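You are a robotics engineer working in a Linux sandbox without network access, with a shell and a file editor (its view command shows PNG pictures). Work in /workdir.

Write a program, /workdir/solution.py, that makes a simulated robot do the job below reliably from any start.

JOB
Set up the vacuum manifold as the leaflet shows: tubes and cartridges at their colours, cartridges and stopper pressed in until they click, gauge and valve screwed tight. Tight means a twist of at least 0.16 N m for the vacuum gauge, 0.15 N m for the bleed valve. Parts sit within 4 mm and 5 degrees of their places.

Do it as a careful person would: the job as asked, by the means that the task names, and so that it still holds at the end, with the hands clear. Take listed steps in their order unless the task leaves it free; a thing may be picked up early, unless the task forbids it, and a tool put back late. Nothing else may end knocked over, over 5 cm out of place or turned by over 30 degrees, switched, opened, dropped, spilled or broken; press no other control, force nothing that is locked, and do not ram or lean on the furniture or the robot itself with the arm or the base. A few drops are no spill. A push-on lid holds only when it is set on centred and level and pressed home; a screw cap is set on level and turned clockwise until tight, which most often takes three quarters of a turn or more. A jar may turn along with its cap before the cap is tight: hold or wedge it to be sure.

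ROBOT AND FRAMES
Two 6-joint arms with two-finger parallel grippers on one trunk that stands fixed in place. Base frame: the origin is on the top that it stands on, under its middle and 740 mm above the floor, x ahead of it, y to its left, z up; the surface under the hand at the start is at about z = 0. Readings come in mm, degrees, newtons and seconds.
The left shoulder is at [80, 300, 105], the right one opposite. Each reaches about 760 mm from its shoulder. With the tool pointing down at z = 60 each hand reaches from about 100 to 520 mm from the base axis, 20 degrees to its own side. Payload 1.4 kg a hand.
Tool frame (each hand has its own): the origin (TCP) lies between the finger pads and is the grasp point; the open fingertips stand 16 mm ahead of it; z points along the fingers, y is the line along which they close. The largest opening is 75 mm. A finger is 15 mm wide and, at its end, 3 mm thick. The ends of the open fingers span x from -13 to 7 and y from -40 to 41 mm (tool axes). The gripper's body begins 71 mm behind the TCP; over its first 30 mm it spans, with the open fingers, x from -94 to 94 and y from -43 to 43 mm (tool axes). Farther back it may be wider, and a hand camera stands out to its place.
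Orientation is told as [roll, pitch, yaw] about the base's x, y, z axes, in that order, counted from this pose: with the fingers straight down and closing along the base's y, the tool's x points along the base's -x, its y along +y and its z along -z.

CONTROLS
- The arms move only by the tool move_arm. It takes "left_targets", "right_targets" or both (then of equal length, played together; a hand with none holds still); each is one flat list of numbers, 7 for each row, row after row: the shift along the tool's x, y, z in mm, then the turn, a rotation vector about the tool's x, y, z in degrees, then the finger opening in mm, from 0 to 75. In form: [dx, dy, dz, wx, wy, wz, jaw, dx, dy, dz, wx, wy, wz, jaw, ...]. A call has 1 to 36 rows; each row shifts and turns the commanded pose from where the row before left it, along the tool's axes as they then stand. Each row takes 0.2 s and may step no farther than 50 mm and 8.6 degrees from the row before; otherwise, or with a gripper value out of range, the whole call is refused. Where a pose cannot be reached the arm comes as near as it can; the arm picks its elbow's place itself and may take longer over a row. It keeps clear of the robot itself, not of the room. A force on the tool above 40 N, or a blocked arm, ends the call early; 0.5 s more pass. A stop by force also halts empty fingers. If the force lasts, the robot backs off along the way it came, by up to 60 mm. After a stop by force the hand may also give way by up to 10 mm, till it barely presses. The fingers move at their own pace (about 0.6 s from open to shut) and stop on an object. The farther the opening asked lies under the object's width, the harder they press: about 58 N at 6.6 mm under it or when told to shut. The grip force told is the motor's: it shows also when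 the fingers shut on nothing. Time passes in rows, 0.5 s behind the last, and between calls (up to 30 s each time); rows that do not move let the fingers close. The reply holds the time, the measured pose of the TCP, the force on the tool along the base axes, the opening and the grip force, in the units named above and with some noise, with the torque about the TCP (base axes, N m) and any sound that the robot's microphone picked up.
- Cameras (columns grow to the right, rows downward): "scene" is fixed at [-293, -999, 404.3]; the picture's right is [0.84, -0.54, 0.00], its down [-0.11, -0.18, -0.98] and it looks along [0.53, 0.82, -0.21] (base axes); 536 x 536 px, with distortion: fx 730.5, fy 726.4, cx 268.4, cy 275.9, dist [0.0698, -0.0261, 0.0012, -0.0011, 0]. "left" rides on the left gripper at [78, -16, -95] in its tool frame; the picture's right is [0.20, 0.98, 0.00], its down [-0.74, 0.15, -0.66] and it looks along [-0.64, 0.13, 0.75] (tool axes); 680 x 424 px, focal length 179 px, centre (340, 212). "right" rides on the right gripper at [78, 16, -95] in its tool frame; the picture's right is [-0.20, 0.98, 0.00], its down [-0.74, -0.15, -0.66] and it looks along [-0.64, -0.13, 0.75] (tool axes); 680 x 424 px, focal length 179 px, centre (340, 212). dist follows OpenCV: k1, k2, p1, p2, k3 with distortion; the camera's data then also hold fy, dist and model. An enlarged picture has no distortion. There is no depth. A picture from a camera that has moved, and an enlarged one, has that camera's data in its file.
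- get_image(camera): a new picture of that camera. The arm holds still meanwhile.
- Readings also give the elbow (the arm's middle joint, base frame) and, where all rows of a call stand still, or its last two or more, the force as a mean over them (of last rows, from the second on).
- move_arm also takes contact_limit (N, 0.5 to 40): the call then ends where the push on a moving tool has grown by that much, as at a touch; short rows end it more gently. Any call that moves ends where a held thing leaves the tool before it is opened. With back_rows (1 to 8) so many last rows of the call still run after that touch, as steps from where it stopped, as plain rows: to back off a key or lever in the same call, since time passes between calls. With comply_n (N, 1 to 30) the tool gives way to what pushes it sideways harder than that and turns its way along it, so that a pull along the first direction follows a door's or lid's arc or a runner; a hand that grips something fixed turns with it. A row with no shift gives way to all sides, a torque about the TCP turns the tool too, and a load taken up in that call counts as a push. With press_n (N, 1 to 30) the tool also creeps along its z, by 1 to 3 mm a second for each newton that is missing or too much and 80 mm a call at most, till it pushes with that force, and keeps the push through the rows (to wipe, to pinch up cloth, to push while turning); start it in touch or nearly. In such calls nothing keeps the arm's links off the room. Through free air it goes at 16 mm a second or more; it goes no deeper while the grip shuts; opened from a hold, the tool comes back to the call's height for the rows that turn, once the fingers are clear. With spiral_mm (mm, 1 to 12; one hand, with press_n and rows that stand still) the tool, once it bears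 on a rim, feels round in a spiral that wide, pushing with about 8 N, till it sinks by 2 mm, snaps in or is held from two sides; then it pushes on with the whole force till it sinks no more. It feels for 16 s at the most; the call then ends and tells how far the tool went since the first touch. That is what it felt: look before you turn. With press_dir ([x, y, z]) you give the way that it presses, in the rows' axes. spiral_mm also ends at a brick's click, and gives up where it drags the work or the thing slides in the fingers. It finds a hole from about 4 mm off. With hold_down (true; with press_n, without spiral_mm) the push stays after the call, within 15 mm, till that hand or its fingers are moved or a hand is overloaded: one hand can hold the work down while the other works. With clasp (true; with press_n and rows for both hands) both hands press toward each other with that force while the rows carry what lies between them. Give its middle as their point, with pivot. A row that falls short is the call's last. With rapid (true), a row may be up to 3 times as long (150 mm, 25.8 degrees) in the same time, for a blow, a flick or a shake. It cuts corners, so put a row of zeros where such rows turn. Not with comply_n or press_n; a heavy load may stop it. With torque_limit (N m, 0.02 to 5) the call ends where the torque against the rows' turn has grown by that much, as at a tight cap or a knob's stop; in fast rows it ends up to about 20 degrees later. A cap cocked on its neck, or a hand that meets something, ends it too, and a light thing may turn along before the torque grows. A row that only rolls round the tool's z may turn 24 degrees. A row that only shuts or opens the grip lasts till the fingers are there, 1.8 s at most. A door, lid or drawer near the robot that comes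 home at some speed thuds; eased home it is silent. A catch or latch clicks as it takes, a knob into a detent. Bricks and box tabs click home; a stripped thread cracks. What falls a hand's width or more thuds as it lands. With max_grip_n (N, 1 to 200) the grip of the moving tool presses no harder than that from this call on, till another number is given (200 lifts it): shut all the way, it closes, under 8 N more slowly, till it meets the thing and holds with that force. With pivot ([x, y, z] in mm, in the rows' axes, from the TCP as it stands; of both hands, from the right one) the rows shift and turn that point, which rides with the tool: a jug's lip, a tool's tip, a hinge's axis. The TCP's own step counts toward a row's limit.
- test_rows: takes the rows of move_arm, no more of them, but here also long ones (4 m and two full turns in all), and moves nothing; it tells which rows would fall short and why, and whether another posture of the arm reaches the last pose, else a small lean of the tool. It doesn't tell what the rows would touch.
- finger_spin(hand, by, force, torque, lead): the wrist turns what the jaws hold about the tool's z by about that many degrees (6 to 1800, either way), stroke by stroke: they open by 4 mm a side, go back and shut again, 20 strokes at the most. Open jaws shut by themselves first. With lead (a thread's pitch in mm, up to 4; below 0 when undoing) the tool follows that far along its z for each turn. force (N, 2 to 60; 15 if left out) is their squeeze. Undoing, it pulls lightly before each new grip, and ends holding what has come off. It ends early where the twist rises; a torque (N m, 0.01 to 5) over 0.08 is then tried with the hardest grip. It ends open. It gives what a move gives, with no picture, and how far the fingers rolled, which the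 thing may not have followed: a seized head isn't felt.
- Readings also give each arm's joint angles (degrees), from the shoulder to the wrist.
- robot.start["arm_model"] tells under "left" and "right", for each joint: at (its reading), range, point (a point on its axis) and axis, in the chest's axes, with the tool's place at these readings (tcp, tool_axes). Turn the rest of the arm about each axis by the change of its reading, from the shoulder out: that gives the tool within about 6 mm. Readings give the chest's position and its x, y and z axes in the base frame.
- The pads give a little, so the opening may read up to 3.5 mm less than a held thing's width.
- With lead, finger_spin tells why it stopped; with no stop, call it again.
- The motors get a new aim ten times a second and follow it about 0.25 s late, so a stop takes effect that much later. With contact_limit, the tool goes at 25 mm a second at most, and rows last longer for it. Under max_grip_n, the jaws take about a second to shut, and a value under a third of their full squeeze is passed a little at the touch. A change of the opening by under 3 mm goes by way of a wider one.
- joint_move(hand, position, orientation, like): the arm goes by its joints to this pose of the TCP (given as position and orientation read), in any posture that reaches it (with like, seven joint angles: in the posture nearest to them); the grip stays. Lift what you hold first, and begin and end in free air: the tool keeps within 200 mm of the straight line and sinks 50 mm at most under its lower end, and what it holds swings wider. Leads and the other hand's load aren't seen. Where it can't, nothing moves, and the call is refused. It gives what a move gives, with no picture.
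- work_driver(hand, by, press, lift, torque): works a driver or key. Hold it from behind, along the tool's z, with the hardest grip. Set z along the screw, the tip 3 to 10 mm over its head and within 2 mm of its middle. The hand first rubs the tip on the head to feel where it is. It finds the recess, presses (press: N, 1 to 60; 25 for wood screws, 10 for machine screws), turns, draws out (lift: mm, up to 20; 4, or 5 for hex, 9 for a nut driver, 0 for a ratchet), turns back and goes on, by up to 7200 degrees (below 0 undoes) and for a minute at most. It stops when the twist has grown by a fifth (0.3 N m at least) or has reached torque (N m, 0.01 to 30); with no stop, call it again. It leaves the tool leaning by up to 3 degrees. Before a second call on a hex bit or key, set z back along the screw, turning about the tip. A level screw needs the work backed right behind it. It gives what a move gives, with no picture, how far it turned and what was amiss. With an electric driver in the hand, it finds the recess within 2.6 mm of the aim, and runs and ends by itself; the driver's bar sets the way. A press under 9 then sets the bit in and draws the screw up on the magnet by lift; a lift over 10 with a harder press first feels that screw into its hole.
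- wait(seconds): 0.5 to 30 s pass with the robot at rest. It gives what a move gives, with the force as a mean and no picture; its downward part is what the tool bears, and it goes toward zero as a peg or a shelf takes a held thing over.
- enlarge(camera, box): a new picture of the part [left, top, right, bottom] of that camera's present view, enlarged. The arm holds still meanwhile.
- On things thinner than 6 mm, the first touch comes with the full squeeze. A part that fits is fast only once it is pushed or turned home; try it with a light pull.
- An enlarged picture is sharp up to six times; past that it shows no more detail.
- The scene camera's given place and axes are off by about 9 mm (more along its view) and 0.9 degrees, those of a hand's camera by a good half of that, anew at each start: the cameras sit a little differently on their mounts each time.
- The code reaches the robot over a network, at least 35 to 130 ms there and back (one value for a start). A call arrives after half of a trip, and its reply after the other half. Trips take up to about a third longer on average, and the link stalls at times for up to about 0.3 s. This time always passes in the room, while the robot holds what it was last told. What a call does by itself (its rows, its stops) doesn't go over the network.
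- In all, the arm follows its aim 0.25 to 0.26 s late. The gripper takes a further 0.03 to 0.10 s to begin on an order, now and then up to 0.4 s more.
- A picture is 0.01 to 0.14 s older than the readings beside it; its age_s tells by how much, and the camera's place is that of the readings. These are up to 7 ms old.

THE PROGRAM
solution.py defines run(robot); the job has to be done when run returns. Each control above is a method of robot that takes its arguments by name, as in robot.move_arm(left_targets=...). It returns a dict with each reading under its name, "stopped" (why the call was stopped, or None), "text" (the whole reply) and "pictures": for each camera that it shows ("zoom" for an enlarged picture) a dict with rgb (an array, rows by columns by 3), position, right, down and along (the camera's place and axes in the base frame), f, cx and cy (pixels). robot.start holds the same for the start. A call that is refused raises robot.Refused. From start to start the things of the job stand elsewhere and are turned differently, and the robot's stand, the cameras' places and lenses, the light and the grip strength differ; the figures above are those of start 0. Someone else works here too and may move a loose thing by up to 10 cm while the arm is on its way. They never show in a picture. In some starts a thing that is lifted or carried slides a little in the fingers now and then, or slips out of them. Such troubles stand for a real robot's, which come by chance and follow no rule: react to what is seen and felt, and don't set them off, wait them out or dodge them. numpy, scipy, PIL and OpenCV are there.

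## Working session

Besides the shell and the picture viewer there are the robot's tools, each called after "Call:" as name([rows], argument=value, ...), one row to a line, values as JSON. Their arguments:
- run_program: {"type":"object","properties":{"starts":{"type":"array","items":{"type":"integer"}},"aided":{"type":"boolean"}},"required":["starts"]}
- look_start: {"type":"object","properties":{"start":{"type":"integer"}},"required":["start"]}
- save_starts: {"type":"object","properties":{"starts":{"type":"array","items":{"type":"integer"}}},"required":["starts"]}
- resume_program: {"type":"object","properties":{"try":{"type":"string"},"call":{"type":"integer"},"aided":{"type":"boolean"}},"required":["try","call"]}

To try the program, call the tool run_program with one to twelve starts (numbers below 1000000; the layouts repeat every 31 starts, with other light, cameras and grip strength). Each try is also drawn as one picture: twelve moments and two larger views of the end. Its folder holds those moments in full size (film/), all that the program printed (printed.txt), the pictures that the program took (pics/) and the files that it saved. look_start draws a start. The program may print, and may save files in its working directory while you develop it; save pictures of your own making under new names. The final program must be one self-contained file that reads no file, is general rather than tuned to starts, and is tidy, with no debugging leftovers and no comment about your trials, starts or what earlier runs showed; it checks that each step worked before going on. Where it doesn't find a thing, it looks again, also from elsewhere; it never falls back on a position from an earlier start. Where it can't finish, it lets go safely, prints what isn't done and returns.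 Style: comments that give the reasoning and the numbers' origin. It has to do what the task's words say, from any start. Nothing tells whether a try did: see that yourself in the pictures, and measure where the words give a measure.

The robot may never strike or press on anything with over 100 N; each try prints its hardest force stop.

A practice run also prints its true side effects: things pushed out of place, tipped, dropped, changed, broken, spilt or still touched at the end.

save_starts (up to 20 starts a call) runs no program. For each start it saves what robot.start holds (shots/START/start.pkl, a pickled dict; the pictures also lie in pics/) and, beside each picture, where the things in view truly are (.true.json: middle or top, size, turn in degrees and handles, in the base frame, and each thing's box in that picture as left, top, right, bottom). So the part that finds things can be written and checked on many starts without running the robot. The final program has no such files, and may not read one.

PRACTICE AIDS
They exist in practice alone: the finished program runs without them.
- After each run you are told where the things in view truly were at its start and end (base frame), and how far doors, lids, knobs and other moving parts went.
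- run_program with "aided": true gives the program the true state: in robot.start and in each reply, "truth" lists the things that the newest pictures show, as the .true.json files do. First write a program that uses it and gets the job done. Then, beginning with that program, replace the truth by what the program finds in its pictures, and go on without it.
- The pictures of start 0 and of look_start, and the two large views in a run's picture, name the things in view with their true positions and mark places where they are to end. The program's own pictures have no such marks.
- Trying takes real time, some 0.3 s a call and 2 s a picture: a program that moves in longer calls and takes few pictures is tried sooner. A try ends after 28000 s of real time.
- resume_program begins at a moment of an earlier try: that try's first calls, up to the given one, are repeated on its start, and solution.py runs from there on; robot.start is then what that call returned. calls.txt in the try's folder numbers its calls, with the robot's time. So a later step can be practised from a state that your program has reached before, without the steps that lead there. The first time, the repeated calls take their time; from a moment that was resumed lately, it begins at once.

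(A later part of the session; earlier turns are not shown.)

```bash
cd /workdir; cat src/h_plan.py; cat src/c_parts.py
```

```text
# ---------------------------------------------------------------------------------------------
# Choosing grips, and places to set a thing down where no single grip serves both ends

STANDOFF = 40.0  # the fingers come and go along their own axis from so far
LIFT = 14.0  # a thing is lifted so far clear of where it rested
ANY_SPIN = np.arange(0, 360, 10)


class Grip:
    """A way to hold a thing: its pose in the tool frame.

    The fingers close on the point at; slant is the angle between them and the thing's downward
    axis, positive with its tip on the camera's side. The point lies ahead of the TCP by ahead or,
    for a thing that lies on the table, so that the fingertips pass its axis by bite.
    """

    def __init__(self, at, width, slant, cost, spin=0, ahead=None, bite=None, gap=4.5):
        if bite is not None:
            sine, cosine = abs(math.sin(math.radians(slant))), abs(math.cos(math.radians(slant)))
            ahead = (16 * sine + 6 * cosine - bite) / sine
        self.point, self.lying = vec(1, 0, ahead), bite is not None
        self.pose = slide(self.point) @ turn(Y, slant + 180) @ turn(Z, spin) @ slide(-vec(*at))
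        self.width, self.opening, self.slant, self.cost = width, min(75.0, width + 2 * gap), slant, cost
        self.tool, self.way = inv(self.pose), Z  # the tool as the thing has it, and along what the fingers come and go

    def at(self, pose):
        """The same grip with the thing at a measured pose."""
        grip = copy.copy(self)
        grip.pose = pose
        return grip


class Grab(Grip):
    """A makeshift hold on a thing in a tight spot, only good for taking it to an open place.

    The fingers straddle it at any angle; as they close, they turn it into line with the pads.
    """

    def __init__(self, rest, tool, centre, opening, way, endwise):
        super().__init__((0, 0, 0), 0, 0, 0, ahead=12)
        self.opening, self.way, self.tool = opening, way, inv(rest) @ tool
        axis = rest[:3, 2]
        swing = EYE if endwise else turn(Z, wrap(2 * (heading(tool[:3, 1]) + 90 - heading(axis))) / 2, centre)
        self.pose = inv(tool) @ slide(0, 0, -1) @ swing @ rest


def grips_for(kind):
    """Steep grips cost least, since with them the camera looks down on the work."""
    def standing(z, width, slants, ahead=6, cost=0.0, spin=0):
        return [Grip((0, 0, z), width, a, cost + abs(a) / 40, spin, ahead) for a in slants]

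    def lying(z, width, height):
        return [Grip((0, 0, z), width, a, 1.0, bite=min(height - 1.8, 10))
                for a in (62, 68, 75, 83, 92, 103, 115, 127, 138, -42, -50, -60, -70, -80, -92, -105, -117)]

    steep = np.arange(-30, 53, 7.5)
    if kind == "rack":
        return [Grip((0, 14, 90), 17.3, a, abs(a) / 40, spin, ahead=4, gap=8)
                for a in (-15, 0, 10, 20, 30, 40, 50) for spin in range(0, 360, 15)]
    if kind == "lid":  # across its fin or, less firmly, by the fin's ends
        return [Grip((0, 15, 31 + 2 * (a > 53)), 50.6 if spin % 180 else 13, a, abs(a) / 40 + (spin % 180 > 0), spin,
                     ahead=11 if a > 53 else 6, gap=9) for a in (*steep, 56, 58, 60) for spin in (0, 90, 180, 270)]
    if kind == "tube":
        return standing(90, 15.8, steep, 8) + lying(84, 15.8, 8)
    if kind == "cartridge":  # by its flange, or by the barrel with the fingers clear of the flange
        return standing(75, 20.8, steep, 8) + lying(38, 15.5, 8.5)
    if kind == "stopcock":  # by the ends of its cross barrel
        return standing(33, 22, steep, 8) + lying(30, 22, 6.5)
    if kind == "stopper":
        return standing(32, 14.8, steep, 8) + lying(30, 14.8, 7.4)
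    if kind == "valve":
        return standing(34, 25.8, steep) + lying(33.5, 25.8, 12.9)
    return standing(42, 42, steep) + lying(42, 42, 21) + standing(42, 42, range(128, 233, 13), 9, -3)


GRIPS = {kind: grips_for(kind) for kind in ("rack", "lid", "tube", "cartridge", "stopcock", "stopper", "valve", "gauge")}
# To turn a standing stopcock: by the ends of its cross barrel, or across its body.
TWIST_GRIPS = [Grip((0, 0, z), width, a, abs(a) / 40, spin + half, ahead=8) for z, width, spin in ((33, 22, 0), (38, 13, 90))
               for half in (0, 180) for a in (-15, 0, 10, 20, 30, 40, 50)]


class Place:
    """Where a thing rests or could rest: in a seat, so deep. It may as well be spun about its axis by any of spins."""

    def __init__(self, pose, seat=None, depth=0.0, spins=(0,), cost=0.0, final=False):
        self.pose, self.seat, self.depth, self.spins = pose, seat, depth, np.array(spins)
        self.cost, self.final = cost, final

    def poses(self):
        return self.pose @ turn(Z, self.spins)


def resting(thing, pose, seat=None, depth=0.0, cost=0.0):
    """The place with the spins that make no difference to a grip. A stopcock rolls into line between the pads."""
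    spins = {"rack": (0,), "lid": (0,), "stopcock": (0, 180)}.get(thing.kind, ANY_SPIN)
    if abs(pose[2, 2]) < 0.9:  # counted from straight above
        pose = pose @ turn(Z, heading(pose[2, :2]))
        spins = np.add.outer((0, 180), (0, -8, 8, -16, 16, -25, 25)).ravel() if abs(pose[2, 2]) < 0.3 else ANY_SPIN
    return Place(pose, seat, depth, spins, cost)


def stages(tools, depth, ways=Z):
    """The poses that the hand goes through at a place: at it, drawn back, lifted."""
    return np.stack([tools, tools @ slide(-STANDOFF * ways), slide(0, 0, depth + LIFT) @ tools,
                     tools @ slide(-STANDOFF / 2 * ways), slide(0, 0, (depth + LIFT) / 2) @ tools])


def rate(arm, thing, place, grips, careful=True):
    """Cost of each grip at a place, with each spin; infinite where the arm cannot take it."""
    tools = place.poses() @ inv(np.array([g.pose for g in grips]))[:, None]
    ways = np.broadcast_to(np.array([g.way for g in grips])[:, None], tools.shape[:2] + (3,))
    costs = np.full(tools.shape[:2], np.inf)
    allowed = (tools[..., 2, 2] < 0.1) & np.array([[place.seat is None or not isinstance(g, Grab)] for g in grips])
    if allowed.any():
        spare = margin(inverse(arm.side, stages(tools[allowed], place.depth, ways[allowed])[:3 if careful else 1])).min(0)
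        costs[allowed] = np.where(spare > 3, np.maximum(16 - spare, 0) / 8, np.inf) + 4 * tools[allowed][:, 2, 1] ** 2
    for opening in {g.opening for g in grips} if careful else ():
        some = np.isfinite(costs) & (vec(*[g.opening for g in grips]) == opening)[:, None]
        costs[some] += np.where(arm.lowest(tools[some], opening) > 0.3, 0, np.inf)
        some &= np.isfinite(costs)
        if some.any():
            gaps = arm.clearance(stages(tools[some], place.depth, ways[some]).reshape(-1, 4, 4), opening,
                                 ignore=(thing,), alone=True).reshape(5, -1).min(0)
            costs[some] += np.where(gaps > 1.2, np.maximum(8 - gaps, 0) ** 2 / 12, np.inf)
    # Held at a flat angle over a hole, a thing would have the camera below the hole's rim.
    slants = abs(vec(*[g.slant for g in grips]))
    extra = vec(*[g.cost / 2 for g in grips]) + np.clip(slants - 62, 0, 33) ** 2 / 80 * (place.seat is not None)
    if place.final and thing.kind in ("cartridge", "gauge", "valve"):  # the wrist gives way to a push from the side
        extra += np.clip(slants - 38, 0, 30) / 4 + 5 * (vec(*[g.lying for g in grips]) > 0)
    if place.final and thing.kind in THREADS:  # long strokes save time
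        extra += 24 / np.maximum(np.isfinite(costs).sum(1), 1) - 2
    return costs + place.cost + extra[:, None]


def grabs(arm, thing, count=4000):
    """The best of so many random ways to get a slim thing between the fingers: [(cost, grab)]."""
    rest, length, skin = resting(thing, thing.pose).pose, thing.model.length, shell(thing.model, 3)
    r = arm.random.uniform(-1, 1, (7, count))
    tools = turn(Z, 180 * r[0]) @ turn(X, 35 * r[1]) @ turn(Y, 62 * r[2]) @ TOOL_DOWN
    stations = length / 2 + (length / 2 - 3) * r[3]
    centres = put(rest, np.outer(stations, Z))
    tools[:, :3, 3] = centres - tools[:, :3, :3] @ (1, 0, 12)
    keep = margin(inverse(arm.side, tools)) > 0
    r, tools, stations, centres = r[:, keep], tools[keep], stations[keep], centres[keep]
    across = tools[:, :3, 1]
    down = unit(across * across[:, 2:] - Z)  # in the plane of the pads
    zs, backs, _ = np.array(FINGER[::-1], float).T

    def bites():
        """How far the fingertips reach down past the thing's axis."""
        return ((put(tools, [(7, 0, 16), (-5, 0, 16)]) - centres[:, None]) * down[:, None]).sum(-1).max(1)

    tools = slide(down * (6.5 + 3.5 * r[4] - bites())[:, None]) @ tools
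    for _ in range(2):  # as wide as what lies between the pads, as deep as the table allows
        x, y, z = np.moveaxis(put(inv(tools) @ rest, skin), -1, 0)
        inside = (z < 18) & (x < 9) & (x > np.interp(z, zs, backs) - 2)
        lo, hi = np.where(inside, y, 99).min(1), np.where(inside, y, -99).max(1)
        gaps = 3.5 + 1.5 * r[5]
        openings = np.clip(4 * np.ceil((hi - lo + 2 * gaps) / 4), 4, 76)
        tools = tools @ slide(np.outer((lo + hi) / 2, Y))
        for opening in np.unique(openings):
            some = openings == opening
            rise = np.maximum(0.6 - arm.lowest(tools[some], opening), 0)
            tools[some] = slide(down[some] * (rise / down[some, 2])[:, None]) @ tools[some]
    # A thing slides into line if both pads meet its sides; it can also be taken by its two ends.
    skew = np.degrees(np.arcsin(np.minimum(abs(across @ rest[:3, 2]), 0.999)))
    short = (7 + 6 * np.sin(np.radians(skew))) / np.cos(np.radians(skew)) - np.minimum(stations, length - stations)
    sidewise, endwise = (skew / 35) ** 2 + np.maximum(short, 0) / 3, 2 + ((90 - skew) / 10) ** 2
    costs = np.minimum(sidewise, endwise) + np.maximum(4.5 - bites(), 0) ** 2 / 2 + 4 * across[:, 2] ** 2 + (5 - gaps) / 2
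    # Fingers that point along the thing could not lay it down.
    costs += np.maximum(np.degrees(np.arcsin(abs(tools[:, :3, 2] @ rest[:3, 2]) * 0.999)) - 40, 0) ** 2 / 60
    ways = unit(Z + np.clip(1 + 3 * r[6], 0, 3)[:, None] ** 2 * (down[:, None] @ tools[:, :3, :3])[:, 0])
    poses = stages(tools, 0, ways)
    spare = margin(inverse(arm.side, poses[:3])).min(0)
    costs += np.where((spare > 1.5) & (bites() > 2) & (hi > lo) & (openings < 76), np.maximum(12 - spare, 0) / 6, np.inf)
    for stage in (poses[:1], poses[1:]):
        for opening in np.unique(openings[costs < 12]):
            some = (openings == opening) & (costs < 12)
            gaps = arm.clearance(stage[:, some].reshape(-1, 4, 4), opening, ignore=(thing,), alone=True)
            gaps = gaps.reshape(len(stage), -1).min(0)
            costs[some] += np.where(gaps > -1, np.maximum(7 - gaps, 0) ** 2 / 16, np.inf)
    return [(costs[k], Grab(rest, tools[k], centres[k], openings[k], ways[k], endwise[k] < sidewise[k]))
            for k in np.argsort(costs)[:6] if costs[k] < 20]


def arcs(arm, thing, pose, grips):
    """For each grip on a standing thing: its cost, and the least and the greatest angle to which it can turn it."""
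    costs = rate(arm, thing, Place(pose, thing.seat, -LIFT, np.arange(-180, 181, 5)), grips)
    back, forth = (5 * np.cumprod(np.isfinite(half), 1).sum(1) - 5 for half in (costs[:, 36::-1], costs[:, 36:]))
    return list(zip(costs[:, 36], -back, forth))


def stopovers(thing, room, holes, random):
    """Free holes, and places on the bare table with room around them."""
    places = [resting(thing, pose, seat, depth) for seat, pose, depth in holes if room.vacant(pose, thing)]
    rests = [EYE] if thing.kind in LANDMARKS else [slide(-thing.model.length / 2, 0, 0) @ thing.model.rests[0]]
    spots = np.c_[random.uniform((150, -450), (520, 850), (2500, 2)), np.zeros(2500)]
    spots[:800] = (thing.pose[:3, 3] + random.normal(size=(800, 3)) * 40) * (1, 1, 0)
    spots = spots[norm(np.maximum(abs(spots) - (60, 100, 0), 0), axis=1) > 110]  # close to the trunk the arms are cramped
    poses = slide(spots) @ turn(Z, random.uniform(0, 360, len(spots))) @ rests[0]
    points = shell(thing.model)
    points = points[put(rests[0], points)[:, 2] < 25][::2]
    world = (put(poses, points) * (1, 1, 0) + 9 * Z).reshape(-1, 3)
    gaps = room.distance(world, np.zeros(len(world)), (thing,), TRUNK + FEET, table=False).reshape(len(poses), -1).min(1)
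    roomy = np.flatnonzero(gaps > (9 if thing.kind in LANDMARKS else 22))
    # A round part may roll once it is laid down, so a hole is better for it.
    return places + [resting(thing, poses[k], cost=1.5 + max(0, 20 - gaps[k]) / 10 + 3 * (thing.kind == "tube"))
                     for k in random.permutation(roomy)[:200]]


def plan(arms, thing, goals, find_stopovers, tries=0):
    """The cheapest chain of carries to one of the goals, with so many tries to find a grab as a first one.

    Returns (cost, arm, grip, tool pose, next place).
    """
    places = [resting(thing, thing.pose, thing.seat, thing.depth)] + goals
    makeshifts = [sorted((g for _ in range(tries) for g in grabs(arm, thing)), key=lambda g: g[0])[:8] for arm in arms]
    options = [(arm, grip) for arm, found in zip(arms, makeshifts) for grip in GRIPS[thing.kind] + [g for _, g in found]]

    def rated(place, careful):
        return np.concatenate([rate(arm, thing, place, [g for a, g in options if a is arm], careful) for arm in arms])

    tables = [rated(place, True) for place in places]
    for k, (arm, grip) in enumerate(options):
        if isinstance(grip, Grab):
            tables[0][k] = 3 + next(cost for found in makeshifts for cost, grab in found if grab is grip)
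        # What went wrong is better not done the same way again.
        tables[0][k] += 2.5 * sum(arm.side == side and grip.width == tried.width and abs(grip.slant - tried.slant) < 12
                                  for side, tried in thing.tried)
    costs, checked = np.array([t.min(1) for t in tables]), set(range(len(places)))
    ends = slice(1, len(places))
    if (costs[0] + costs[ends]).min() > 6.5 and np.isfinite(costs[0]).any():
        places += find_stopovers()
        costs = np.array([*costs, *(rated(place, False).min(1) for place in places[len(costs):])])
    while True:
        # Backward from the goals: what the rest costs with each grip in hand, then from each place.
        rest, nexts = np.full(len(places), np.inf), []
        rest[ends] = 0
        for _ in range(3):
            onward = (costs + rest[:, None]).min(0)
            grip = (costs + onward).argmin(1)
            nexts.insert(0, (grip, (costs + rest[:, None]).argmin(0)[grip]))
            total = (costs + onward).min(1)
            rest = total + 3.0  # each further carry is a further chance to fail
            rest[ends] = 0
        if not np.isfinite(total[0]):
            return np.inf, None, None, None, None
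        chain = [0]
        for _, place in nexts:
            if not 0 < chain[-1] < ends.stop:
                chain.append(place[chain[-1]])
        if set(chain) <= checked:
            break
        for k in set(chain) - checked:
            costs[k] = rated(places[k], True).min(1)
            checked.add(k)
    first = nexts[0][0][0]
    arm, grip = options[first]
    tool = places[0].poses()[tables[0][first].argmin()] @ grip.tool
    say("plan", thing.name, round(total[0], 1), "hops", len(chain) - 1, arm.name, "slant", grip.slant, "w", grip.width, grip.opening, "first", round(costs[0][first], 1))  #dbg
    DEV["cost"] = total[0], costs[0][first], len(chain) - 1  #dbg
    return total[0], arm, grip, tool, places[chain[1]]
# ---------------------------------------------------------------------------------------------
# The things of the job. All sizes were measured on the parts, from enlarged pictures.
# Large things have their origin under their middle, x along their length and the labels at -y.
# Slim parts have it at the tip that goes in first, with z up their axis.

PORTS = vec(-85, -51, -17, 17, 51, 85)  # x of the lid's ports; the rack's holes lie under the first five
PORT_Y = -19.0
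TANK_TOP, TANK_FLOOR = 120.0, 8.0
LID_LIP, LID_TOP = 6.0, 18.0
RACK_TOP, RACK_FLOOR = 61.5, 2.5
BLOCK_TOP, STAND_TOP, STAND_FLOOR = 24.0, 36.0, 4.0
STAND_HOLES = vec(-88, -44, 0, 44, 88)
SOCKET = 41.0  # how far a cartridge's tip is above that of the stopcock in which it sits
THREADS = {"gauge": (-76, 24), "valve": (76, 24)}  # in the lid
POCKETS = {"gauge": (-45, 24.3), "valve": (45, 24.3)}  # in the block
LEVER = np.array([(0, -9.3, z) for z in (23.5, 36, 37.5, 39, 40.5)])  # points on a stopcock's lever


def rack_model():
    m = Model(2.5)
    m.box((-100, -41, RACK_TOP - 2.5), (100, 41, RACK_TOP))
    m.box((-97, -41, 16), (97, 41, 18.5), edges=False)
    for lo, hi in ((-100, -97), (97, 100)):
        m.box((lo, -41, 0), (hi, 41, RACK_TOP - 2.5), edges=False)
    for x, y in itertools.product((-100, 100), (-41, 41)):
        m.line((x, y, 0), (x, y, RACK_TOP), 3)
    m.cone(RACK_TOP, 104.4, 8.65, rims=(1, 1), place=slide(0, 14, 0))
    m.marks = [((x, -34.25, RACK_TOP), colour) for x, colour in zip(PORTS, COLOURS)]
    for x in PORTS[:5]:
        m.ring(slide(x, PORT_Y, 0), RACK_TOP, 8.6)
        m.rectangle(x, -34.25, RACK_TOP, 21.3, 8.4)
    m.bulk = [(slide(0, 0, RACK_TOP / 2), vec(100, 41, RACK_TOP / 2), 0.0), m.bulk[-1]]
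    return m


def lid_model():
    m = Model(3.0)
    m.box((-114, -54, LID_LIP), (114, 54, LID_TOP))
    m.box((-25.3, 8.5, LID_TOP), (25.3, 21.5, 43), edges=False)
    m.gap = 1.6
    for x, y, radius in [(x, PORT_Y, 3.3) for x in PORTS] + [(*THREADS["gauge"], 5.25), (*THREADS["valve"], 4.2)]:
        m.ring(slide(x, y, 0), LID_TOP, radius)
    m.gap = 2.2
    m.marks = [((x, -45.1, LID_TOP), colour) for x, colour in zip(PORTS, COLOURS)]
    for x in PORTS[:5]:
        m.rectangle(x, -45.1, LID_TOP, 21.5, 9.3)
    return m


def tank_model():
    """Of the clear tank only the outer contour shows reliably, and that faintly. Its corners are round."""
    m = Model(3.0, faint=1.0)
    for z in (0, TANK_TOP):
        m.rectangle(0, 0, z, 222, 102, trim=10)
    for x, y in itertools.product((-104, 104), (-44, 44)):
        m.cone(0, TANK_TOP, 7, rims=(0, 0), place=slide(x, y, 0), opaque=False)
    m.contour, m.bulk = [hull(np.vstack(m.pieces))], []
    for s in (1, -1):
        m.box((-111, s * 47.5 - 3.5, 0), (111, s * 47.5 + 3.5, TANK_TOP), edges=False, opaque=False)
        m.box((s * 107.5 - 3.5, -51, 0), (s * 107.5 + 3.5, 51, TANK_TOP), edges=False, opaque=False)
    return m


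def block_model():
    """The flat block in which gauge and valve come."""
    m = Model(3.0)
    m.box((-118, -48, 0), (118, 48, BLOCK_TOP))
    m.gap = 1.2
    m.marks = [((x, -28, BLOCK_TOP), "black") for x in range(-100, 101, 40)]
    for (x, y, z), _ in m.marks:
        m.ring(slide(x, y, 0), z, 3.5)
    return m


def stand_model():
    """The stand with the tubes in its back row and cartridges in its front row."""
    m = Model(3.0)
    m.box((-108, -44, 0), (108, 44, STAND_TOP))
    m.gap = 1.8
    for x, y in itertools.product(STAND_HOLES, (-24, 24)):
        m.ring(slide(x, y, 0), STAND_TOP, 8.3)
    m.marks = [((x, 24, 88), None) for x in STAND_HOLES]  # the tubes' bands, in any order
    return m


def slim(m, length, rests, patch, small=(0.004, 0.012)):
    """rests: the ways in which the part lies, as (tip height, tilt, roll).

    patch: paint, z and area (mm2) of the patch by which it is first spotted.
    """
    m.length, m.patch, m.small = length, patch, small
    m.rests = [slide(0, 0, z) @ turn(Y, tilt) @ turn(Z, roll) for z, tilt, roll in rests]
    return m


def tube_model(colour):
    m = Model(1.2)
    m.cone(0, 8, 4, 7.9, rims=(0, 0), opaque=False)
    m.cones, m.bowls = [], [(vec(0, 0, 7.9), 7.9)]
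    m.cone(8, 74, 7.9, rims=(0, 0), opaque=False)
    m.cone(74, 94, 8.0, paint=colour)
    m.cone(94, 99.4, 7.9, rims=(0, 1), opaque=False)
    return slim(m, 100, [(8, 90, 0)], (colour, 84, 320))


def cartridge_model(colour):
    m = Model(1.0)
    m.cone(0, 1.5, 1.5, 2.1, rims=(1, 0))
    m.cone(1.5, 8, 2.1, rims=(0, 0))
    m.cone(8, 11, 4.8, 7.75, rims=(1, 0))
    m.cone(11, 28, 7.75, rims=(0, 0), paint="white")
    m.cone(28, 48, 7.75, rims=(0, 0))
    m.cone(48, 70, 7.85, paint=colour)
    m.cone(70, 74, 7.75, rims=(0, 0))
    m.cone(74, 76, 10.4, rims=(1, 1))
    return slim(m, 76, [(7.3, 87.6, 0)], (colour, 59, 340))


def stopcock_model():
    """The lever is on the -y end of the cross barrel."""
    m = Model(0.9)
    m.cone(0, 4.7, 1.7, 3.2, rims=(1, 0))
    m.cone(4.7, 19, 3.2, rims=(0, 1), paint="white")
    m.cone(19, 48, 6.52, rims=(1, 0), paint="white")
    m.cone(48, 49, 6.52, 5.5, rims=(0, 1))
    m.cone(-11, 11, 4.5, place=slide(0, 0, 30) @ turn(X, -90))
    m.box((-1.3, -11, 22.5), (1.3, -7.2, 42), edges=False)
    m.spots(LEVER, (0, 0, 0), "orange", 1)
    return slim(m, 49, [(6.5, 90, roll) for roll in (-10, 10, 170, 190)], ("white", 30, 480), (0.005, 0.007))


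def stopper_model():
    m = Model(0.9, layer="dark")
    m.cone(0, 4.7, 1.7, 3.2, rims=(1, 0))
    m.cone(4.7, 19, 3.2, rims=(0, 0), paint="black")
    m.cone(19, 40, 7.4, paint="black")
    m.spots(corners((-4, -4, 40), (4, 4, 40)), Z, "black", 1)
    return slim(m, 40, [(7.4, 90, 0)], ("black", 26, 460), (0.0, 0.03))


def valve_model():
    m = Model(1.0, layer="brass")
    m.cone(0, 1.8, 3.0, 3.9, rims=(1, 0))
    m.cone(1.8, 10, 3.9, rims=(0, 0))
    m.cone(10, 24, 7.0, rims=(1, 0), paint="yellow")
    m.cone(24, 41, 12.8, paint="yellow")
    m.cone(41, 54, 4.2, rims=(0, 0), paint="yellow")
    m.cone(54, 60, 4.5, 3.5, rims=(0, 1))
    m.spots(corners((-7, -7, 41), (7, 7, 41)), Z, "yellow", 3)
    return slim(m, 60, [(12.9, 90, 0)], ("yellow", 32, 800), (0.008, 0.015))


def gauge_model():
    m = Model(1.2)
    m.cone(0, 1.8, 4.0, 4.95, rims=(1, 0))
    m.cone(1.8, 10, 4.95, rims=(0, 0))
    m.cone(10, 30, 7.6, rims=(0, 0))
    m.cone(30, 32, 19, 21, rims=(1, 1))
    m.cone(32, 52, 21, rims=(0, 1))
    m.cone(52, 54, 21, 19, rims=(0, 1))
    return slim(m, 54, [(21, 90, 0), (54, 180, 0)], ("black", 42, 1200), (0.012, 0.012))


def finger_model(side):
    """Outline of the fully open fingers, in the frame of the nominal camera."""
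    m, back = Model(0.8), inv(nominal_camera(side))
    for s in (1, -1):
        inner = [(5, 0, 16.5), (-4, 0, 16.5)], [(-8.5, 0, 13), (-19.4, 0, 0), (-26.7, 0, -11), (-34.8, 0, -22)]
        outer = [(7, 2.5, 12), (6.8, 6.55, -10)], [(7.6, 8.3, -17), (8.1, 17.4, -40)]
        tip = [(6.3, 0.2, 15.5), (6.3, 2.2, 15.5)]
        for chain in (*inner, *outer, tip):
            m.gap = 0.25 if chain is tip else 0.8
            ends = put(back, [(x, s * (37.5 + y), z) for x, y, z in chain])
            for a, b in zip(ends, ends[1:]):
                m.line(a, b, 0.3)
    return m


# A finger is a wedge: at each z it reaches from x = 7 back to the given x, with the given thickness.
FINGER = [(16, -5, 2.7), (-5, -24, 6), (-14, -32, 7.5), (-22, -42, 11), (-30, -62, 15), (-38, -96, 19), (-56, -96, 22)]
PALM = (-96, -43, -100), (8, 43, -55)


def hand_pieces(opening):
    """Corners of the convex pieces that the gripper is made of, in the tool frame."""
    pieces = [np.array([(x, s * (opening / 2 + y), z) for z, back, thick in FINGER[a:b]
                        for x in (7, back) for y in (0, thick)], float)
              for s in (1, -1) for a, b in ((0, 3), (2, 5), (4, 7))]
    return pieces + [corners(*PALM), corners((-75, -30, -200), (-13, 30, -100))]
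```

```bash
cd /workdir; cat src/y_dev.py src/z_dev.py dev/conf.py dev/ev.py dev/ins.py dev/off.py dev/ed.py
```

```text
import pickle, time, os, sys
np.set_printoptions(precision=1, suppress=True, linewidth=200)
DEV = {"n": 0, "calls": 0, "t0": time.process_time(), "shots": [], "verbose": False}


def say(*a):
    with open("say.txt", "a") as f:
        print(f"[{DEV['calls']}]", *a, file=f)


def _log(self, shot, picture):
    DEV["n"] += 1
    shot.number = DEV["n"]
    os.makedirs("log", exist_ok=True)
    meta = {k: v for k, v in picture.items() if k != "rgb"}
    pickle.dump(dict(meta=meta, side=shot.side, q=shot.q, cam=shot.cam, gains=shot.gains, screens=shot.screens, eye=self.eye, tool=self.tool,
                     width=self.width, other=self.other.q, png=cv2.imencode(".png", picture["rgb"])[1]), open(f"log/{shot.number:04d}.pkl", "wb"))


def _note(self, reply, options):
    DEV["last"] = reply
    with open("moves.pkl", "ab") as f:
        pickle.dump(dict(call=DEV["calls"], side=self.side, command=self.command, read=self.read, q=self.q, force=self.force, torque=self.torque,
                         options=options, stopped=reply["stopped"], held=self.held and self.held.kind, width=self.width), f)
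    if reply["stopped"] or DEV["verbose"] or "reach" in reply["text"] or "heard" in reply["text"]:
        keep = [l for l in reply["text"].split("\n") if not l.startswith(("left_", "right_", "chest", "time", "left joints", "right joints"))]
        e = log6(frame(np.eye(3), -self.command[:3, 3]) @ self.read @ inv(frame(self.command[:3, :3], np.zeros(3))))
        say(f"   [{reply['time']:.0f}s {self.name[0]} {' '.join(k[:5] + str(v) for k, v in options.items() if k != 'press_dir')}] F", self.force, "T", self.torque.round(2).tolist(), "e", e[:3], np.degrees(e[3:]), "w", self.width, " | ".join(keep)[:300])


def _show(self, name, model, shot, fit):
    im = np.ascontiguousarray(shot.rgb[..., ::-1])
    points, uv, normals = outline(model, shot, fit.pose)
    if len(points):
        e, g = snap(shot.layer(model.layer), uv, normals, 2)
        for p, a, b in zip(uv, e, g):
            cv2.circle(im, tuple((p * 16).round().astype(int).tolist()), 14, (0, 255, 0) if abs(a) < 1 and b > model.faint else (0, 0, 255), -1, cv2.LINE_AA, 4)
    text = f"{shot.number} {name} g{fit.good:.2f} n{fit.count} p{getattr(fit, 'paint', 0):.2f}"
    cv2.putText(im, text, (4, 20), 0, .7, (0, 255, 255), 2)
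    os.makedirs("fit", exist_ok=True)
    cv2.imwrite(f"fit/{shot.number:04d}_{''.join(c for c in name if c.isalnum())}.jpg", im)
    say("  fit", text, fit.pose[:3, 3])


Arm.log, Arm.note, Finder.show = _log, _note, _show


WALL = {}


class Counted:
    def __init__(self, robot):
        self.robot, self.start, self.Refused = robot, robot.start, robot.Refused

    def __getattr__(self, name):
        def call(**kw):
            DEV["calls"] += 1
            t = time.time()
            try:
                return getattr(self.robot, name)(**kw)
            finally:
                w = WALL.setdefault(name, [0, 0.0, 0])
                w[0] += 1; w[1] += time.time() - t; w[2] += len(kw.get("left_targets", kw.get("right_targets", []))) // 7
        return call


def dump(job, name, loud=True, light=False):
    robots = [a.robot for a in job.arms]
    keep = job.finder.overview
    clutter = job.room.clutter
    if light: job.finder.overview, job.room.clutter = [], None
    for a in job.arms:
        a.robot = None
    for s in job.finder.overview:
        s.cache.clear()
    import copyreg, io
    class P(pickle.Pickler):
        def reducer_override(self, o):
            if type(o).__name__ in CLASSES and not isinstance(o, type):
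                return (str, (type(o).__name__,), None) if False else (_blank, (type(o).__name__,), o.__dict__)
            return NotImplemented
        def persistent_id(self, o):
            return "blank" if o is _blank else MODELS.get(id(o))
    with open(f"{name}.pkl", "wb") as f:
        P(f).dump((job, DEV["calls"], DEV["n"]))
    for a, r in zip(job.arms, robots):
        a.robot = r
    job.finder.overview, job.room.clutter = keep, clutter
    say('CHECKPOINT', name)
    if loud: print(f"CHECKPOINT {name} call {DEV['calls']} cpu {time.process_time() - DEV['t0']:.0f}", {k: (v[0], round(v[1]), v[2]) for k, v in WALL.items()} if name == "end" else "")


def _blank(name):
    return object.__new__(globals()[name])


CLASSES = ("Job", "Arm", "Finder", "Room", "Thing", "Calibration", "Shot", "Fit", "Model", "Grip", "Grab", "Place")
MODELS = {**{id(m): f"L{k}" for k, m in LANDMARKS.items()}, **{id(m): f"P{k}" for k, (m, _) in PARTS.items()}}


def load(path):
    table = {"blank": _blank, **{f"L{k}": m for k, m in LANDMARKS.items()}, **{f"P{k}": m for k, (m, _) in PARTS.items()}}
    class U(pickle.Unpickler):
        def persistent_load(self, key):
            return table[key]
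    out = U(open(path, "rb")).load()
    job = out[0]
    if job.room.clutter is None: job.room.fill_clutter()
    job.__dict__.setdefault("goes", collections.Counter())
    for a in job.arms:
        for k, v in dict(adrift=True, clicked=False, choice=None, closed=0, squeeze=0, grips=[]).items(): a.__dict__.setdefault(k, v)
    for s in job.finder.overview:
        s.__dict__.setdefault("known", False); s.__dict__.setdefault("pale", 1.0)
    for t in job.room.things:
        t.__dict__.setdefault("fresh", False); t.__dict__.setdefault("tried", [])
    return out
import resource, traceback


def resume(robot, path):
    job, DEV["calls"], DEV["n"] = load(path)
    for a in job.arms:
        a.robot = robot
    return job


def _skip(job, thing, trouble):
    if "no grip takes" in str(trouble) and len(thing.tried) > 1:
        print(DEV["calls"], "SKIP", trouble, thing.middle.round())
        dump(job, f"skip{DEV['calls']}", False)
        if thing.kind in ("rack", "lid"):
            raise Trouble("skip")
        thing.done = True
        return True


def _mark(job, thing):
    if thing.done and not any(not t.done for k in STEPS if thing.kind in k for t in job.room.things if t.kind in k):
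        dump(job, thing.kind if thing.kind in ("rack", "tube", "lid", "cartridge") else "screws" if thing.kind in THREADS else "cocks", False)
    elif not any(a.held for a in job.arms):
        dump(job, f"c{DEV['calls']}", False, light=True)


DEV.update(skip=_skip, mark=_mark)
exec(open("/workdir/dev/conf.py").read())


def run(robot):
    robot = Counted(robot)
    job = None
    try:
        if RESUME:
            job = resume(robot, RESUME)
        else:
            job = Job(robot)
            job.prepare()
            dump(job, "found")
        if not SURVEY:
            job.assemble()
    except (Trouble, robot.Refused) as trouble:
        print("stopped:", trouble)
    except Exception:
        traceback.print_exc(file=sys.stdout)
    dump(job, "end")
    if not SURVEY:
        job.withdraw()
        print("not done:", job.undone(), "rss", resource.getrusage(0).ru_maxrss // 1000)
RESUME, SURVEY = None, False
import sys,re,subprocess
L=subprocess.run(['python3','/workdir/dev/say.py',*sys.argv[1:]],capture_output=True,text=True).stdout.splitlines()
out=[]
for l in L:
    n,_,t=l.partition('] '); t=t.strip()
    if t.startswith(('plan','twist')): out.append('\n'+n[1:]+' '+re.sub(r' (first|hops|w) [\d. ]+',' ',t+' ').replace('slant ','').replace('plan ',''))
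    elif t.startswith('TROUBLE'): out.append('!'+t[8:40].replace('the ',''))
    elif t.startswith(('BLOCKED','askew','arc')): out.append(t[:14])
    elif t.startswith('wiggled'): out.append('wig')
    elif t.startswith('left '): out.append('left')
    elif t.startswith('fit') and ' held ' not in t and re.search('stopcock|cartridge|gauge|valve|stopper|tube',t) and 'aim' not in t:
        m=re.search(r'fit (\d+) .*g([\d.]+) n\d+ p([\d.]+) \[(.*)\]',t); out.append(f"#{m[1]} {m[2][1:]}/{m[3][1:]}({','.join(str(round(float(v))) for v in m[4].split())})")
    elif 'heard' in t: out.append('<'+t.split('heard')[1][:30]+'>')
    elif 'SLIP' in t: out.append('SLIP')
print(' '.join(out))
import sys,re,subprocess
kind=sys.argv[1]; lim=int(sys.argv[2])
for run in sys.argv[3:]:
    L=subprocess.run(['python3','/workdir/dev/say.py',run],capture_output=True,text=True).stdout.splitlines()
    blocks=[];
    for l in L:
        if re.search(r'\] (plan|twist) ',l): blocks.append([l])
        elif blocks: blocks[-1].append(l)
    c=0
    for b in blocks:
        if kind not in b[0] or 'hops 1' not in b[0] or not any('aim changed' in l for l in b): continue
        c+=1
        if c>lim: break
        m=re.search(r'\[(\d+)\] plan (.*?) [\d.]+ hops \d (\w)\w+ slant (\S+)',b[0])
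        g=[re.search(r'changed (.*) tip',l)[1] for l in b if 'grip changed' in l][0]
        i=[k for k,l in enumerate(b) if 'aim changed' in l][0]
        st=[l for l in b[i:] if 'steps' in l or 'push' in l][0]
        held=re.search(r'fit (\d+).* g(\S+)',[l for l in b[:i] if ' held ' in l][-1])
        print(run[9:],m[1],m[2][:3],m[3],m[4],'#'+held[1],held[2],g,'B',sum('BLOCKED' in l for l in b),'W',sum('wiggled' in l for l in b),''.join(re.findall(r'\[[^\]]*\]',st)[3:5]))
import sys; sys.path.insert(0,'/workdir/dev')
import sol
from sol import *
from mont import mont
import pickle,glob
def getshot(run,n,job=None):
    d=pickle.load(open(f'{run}/log/{n:04d}.pkl','rb'))
    p=dict(d['meta']); p['rgb']=cv2.imdecode(d['png'],1)
    s=Shot(p,d['gains']); s.side,s.q,s.cam,s.screens,s.number=d['side'],d['q'],d['cam'],list(d['screens']),n
    s.d=d
    if job is not None: s.cam=job.calibration.camera(s.side,s.q,s.read)
    return s
def hmap(job,path,extra=None):
    r=job.room
    im=cv2.applyColorMap(np.clip(r.heights*255/200,0,255).astype('u1'),cv2.COLORMAP_JET)
    im[(r.heights==0)&~r.floor]=(40,40,40); im[(r.heights==0)&r.floor]=(200,200,200)
    k=4
    im=cv2.resize(im,None,fx=k,fy=k,interpolation=cv2.INTER_NEAREST)
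    def px(p): return (int((p[1]-GRID[0,0,1])/CELL*k),int((p[0]-GRID[0,0,0])/CELL*k))
    for t in r.things:
        for pc in t.model.pieces:
            pts=np.array([px(p) for p in put(t.pose,pc)],'i'); cv2.polylines(im,[cv2.convexHull(pts)],True,(0,120,0),1)
    for p in extra or []: cv2.circle(im,px(p),4,(255,0,255),-1)
    im=np.ascontiguousarray(im[::-1,::-1]); cv2.imwrite(path,im)
def moves(run):
    out=[]
    with open(f'/workdir/runs/{run}/moves.pkl','rb') as f:
        while True:
            try: out.append(pickle.load(f))
            except EOFError: return out
def crop(shot,model,pose,size=(450,450),pad=25,color=True):
    pts,uv,nm=outline(model,shot,pose)
    c=(uv.min(0)+uv.max(0))/2; h=max(np.ptp(uv,axis=0)/np.array(size))*(1+pad/100)
    M=np.array([[1/h,0,size[0]/2-c[0]/h],[0,1/h,size[1]/2-c[1]/h]])
    im=cv2.warpAffine(np.ascontiguousarray(shot.rgb[...,::-1]),M,size,flags=cv2.INTER_CUBIC)
    e,g=snap(shot.layer(model.layer),uv,nm,2)
    for p,a,b in zip(uv@M[:,:2].T+M[:,2],e,g):
        cv2.circle(im,tuple((p*16).round().astype(int).tolist()),12,(0,255,0) if abs(a)<1 and b>model.faint else (0,0,255),-1,cv2.LINE_AA,4)
    cv2.putText(im,str(shot.number),(4,18),0,.6,(0,255,255),2)
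    return im
def sheet(ims,cols=3,path='/tmp/w/m.png'):
    while len(ims)%cols: ims.append(ims[0]*0)
    cv2.imwrite(path,np.vstack([np.hstack(ims[i:i+cols]) for i in range(0,len(ims),cols)]))
def sub(path,a,b,count=1):
    if '/' not in path: path=f'/workdir/src/{path}.py'
    t=open(path).read()
    assert t.count(a)>=1,(path,a[:60])
    assert count!=1 or t.count(a)==1,('multi',path,a[:60])
    open(path,'w').write(t.replace(a,b))
def between(path,a,b,new):
    path=f'/workdir/src/{path}.py'; s=open(path).read()
    i=s.index(a); j=s.index(b,i) if b else len(s)
    open(path,'w').write(s[:i]+new+s[j:])
```

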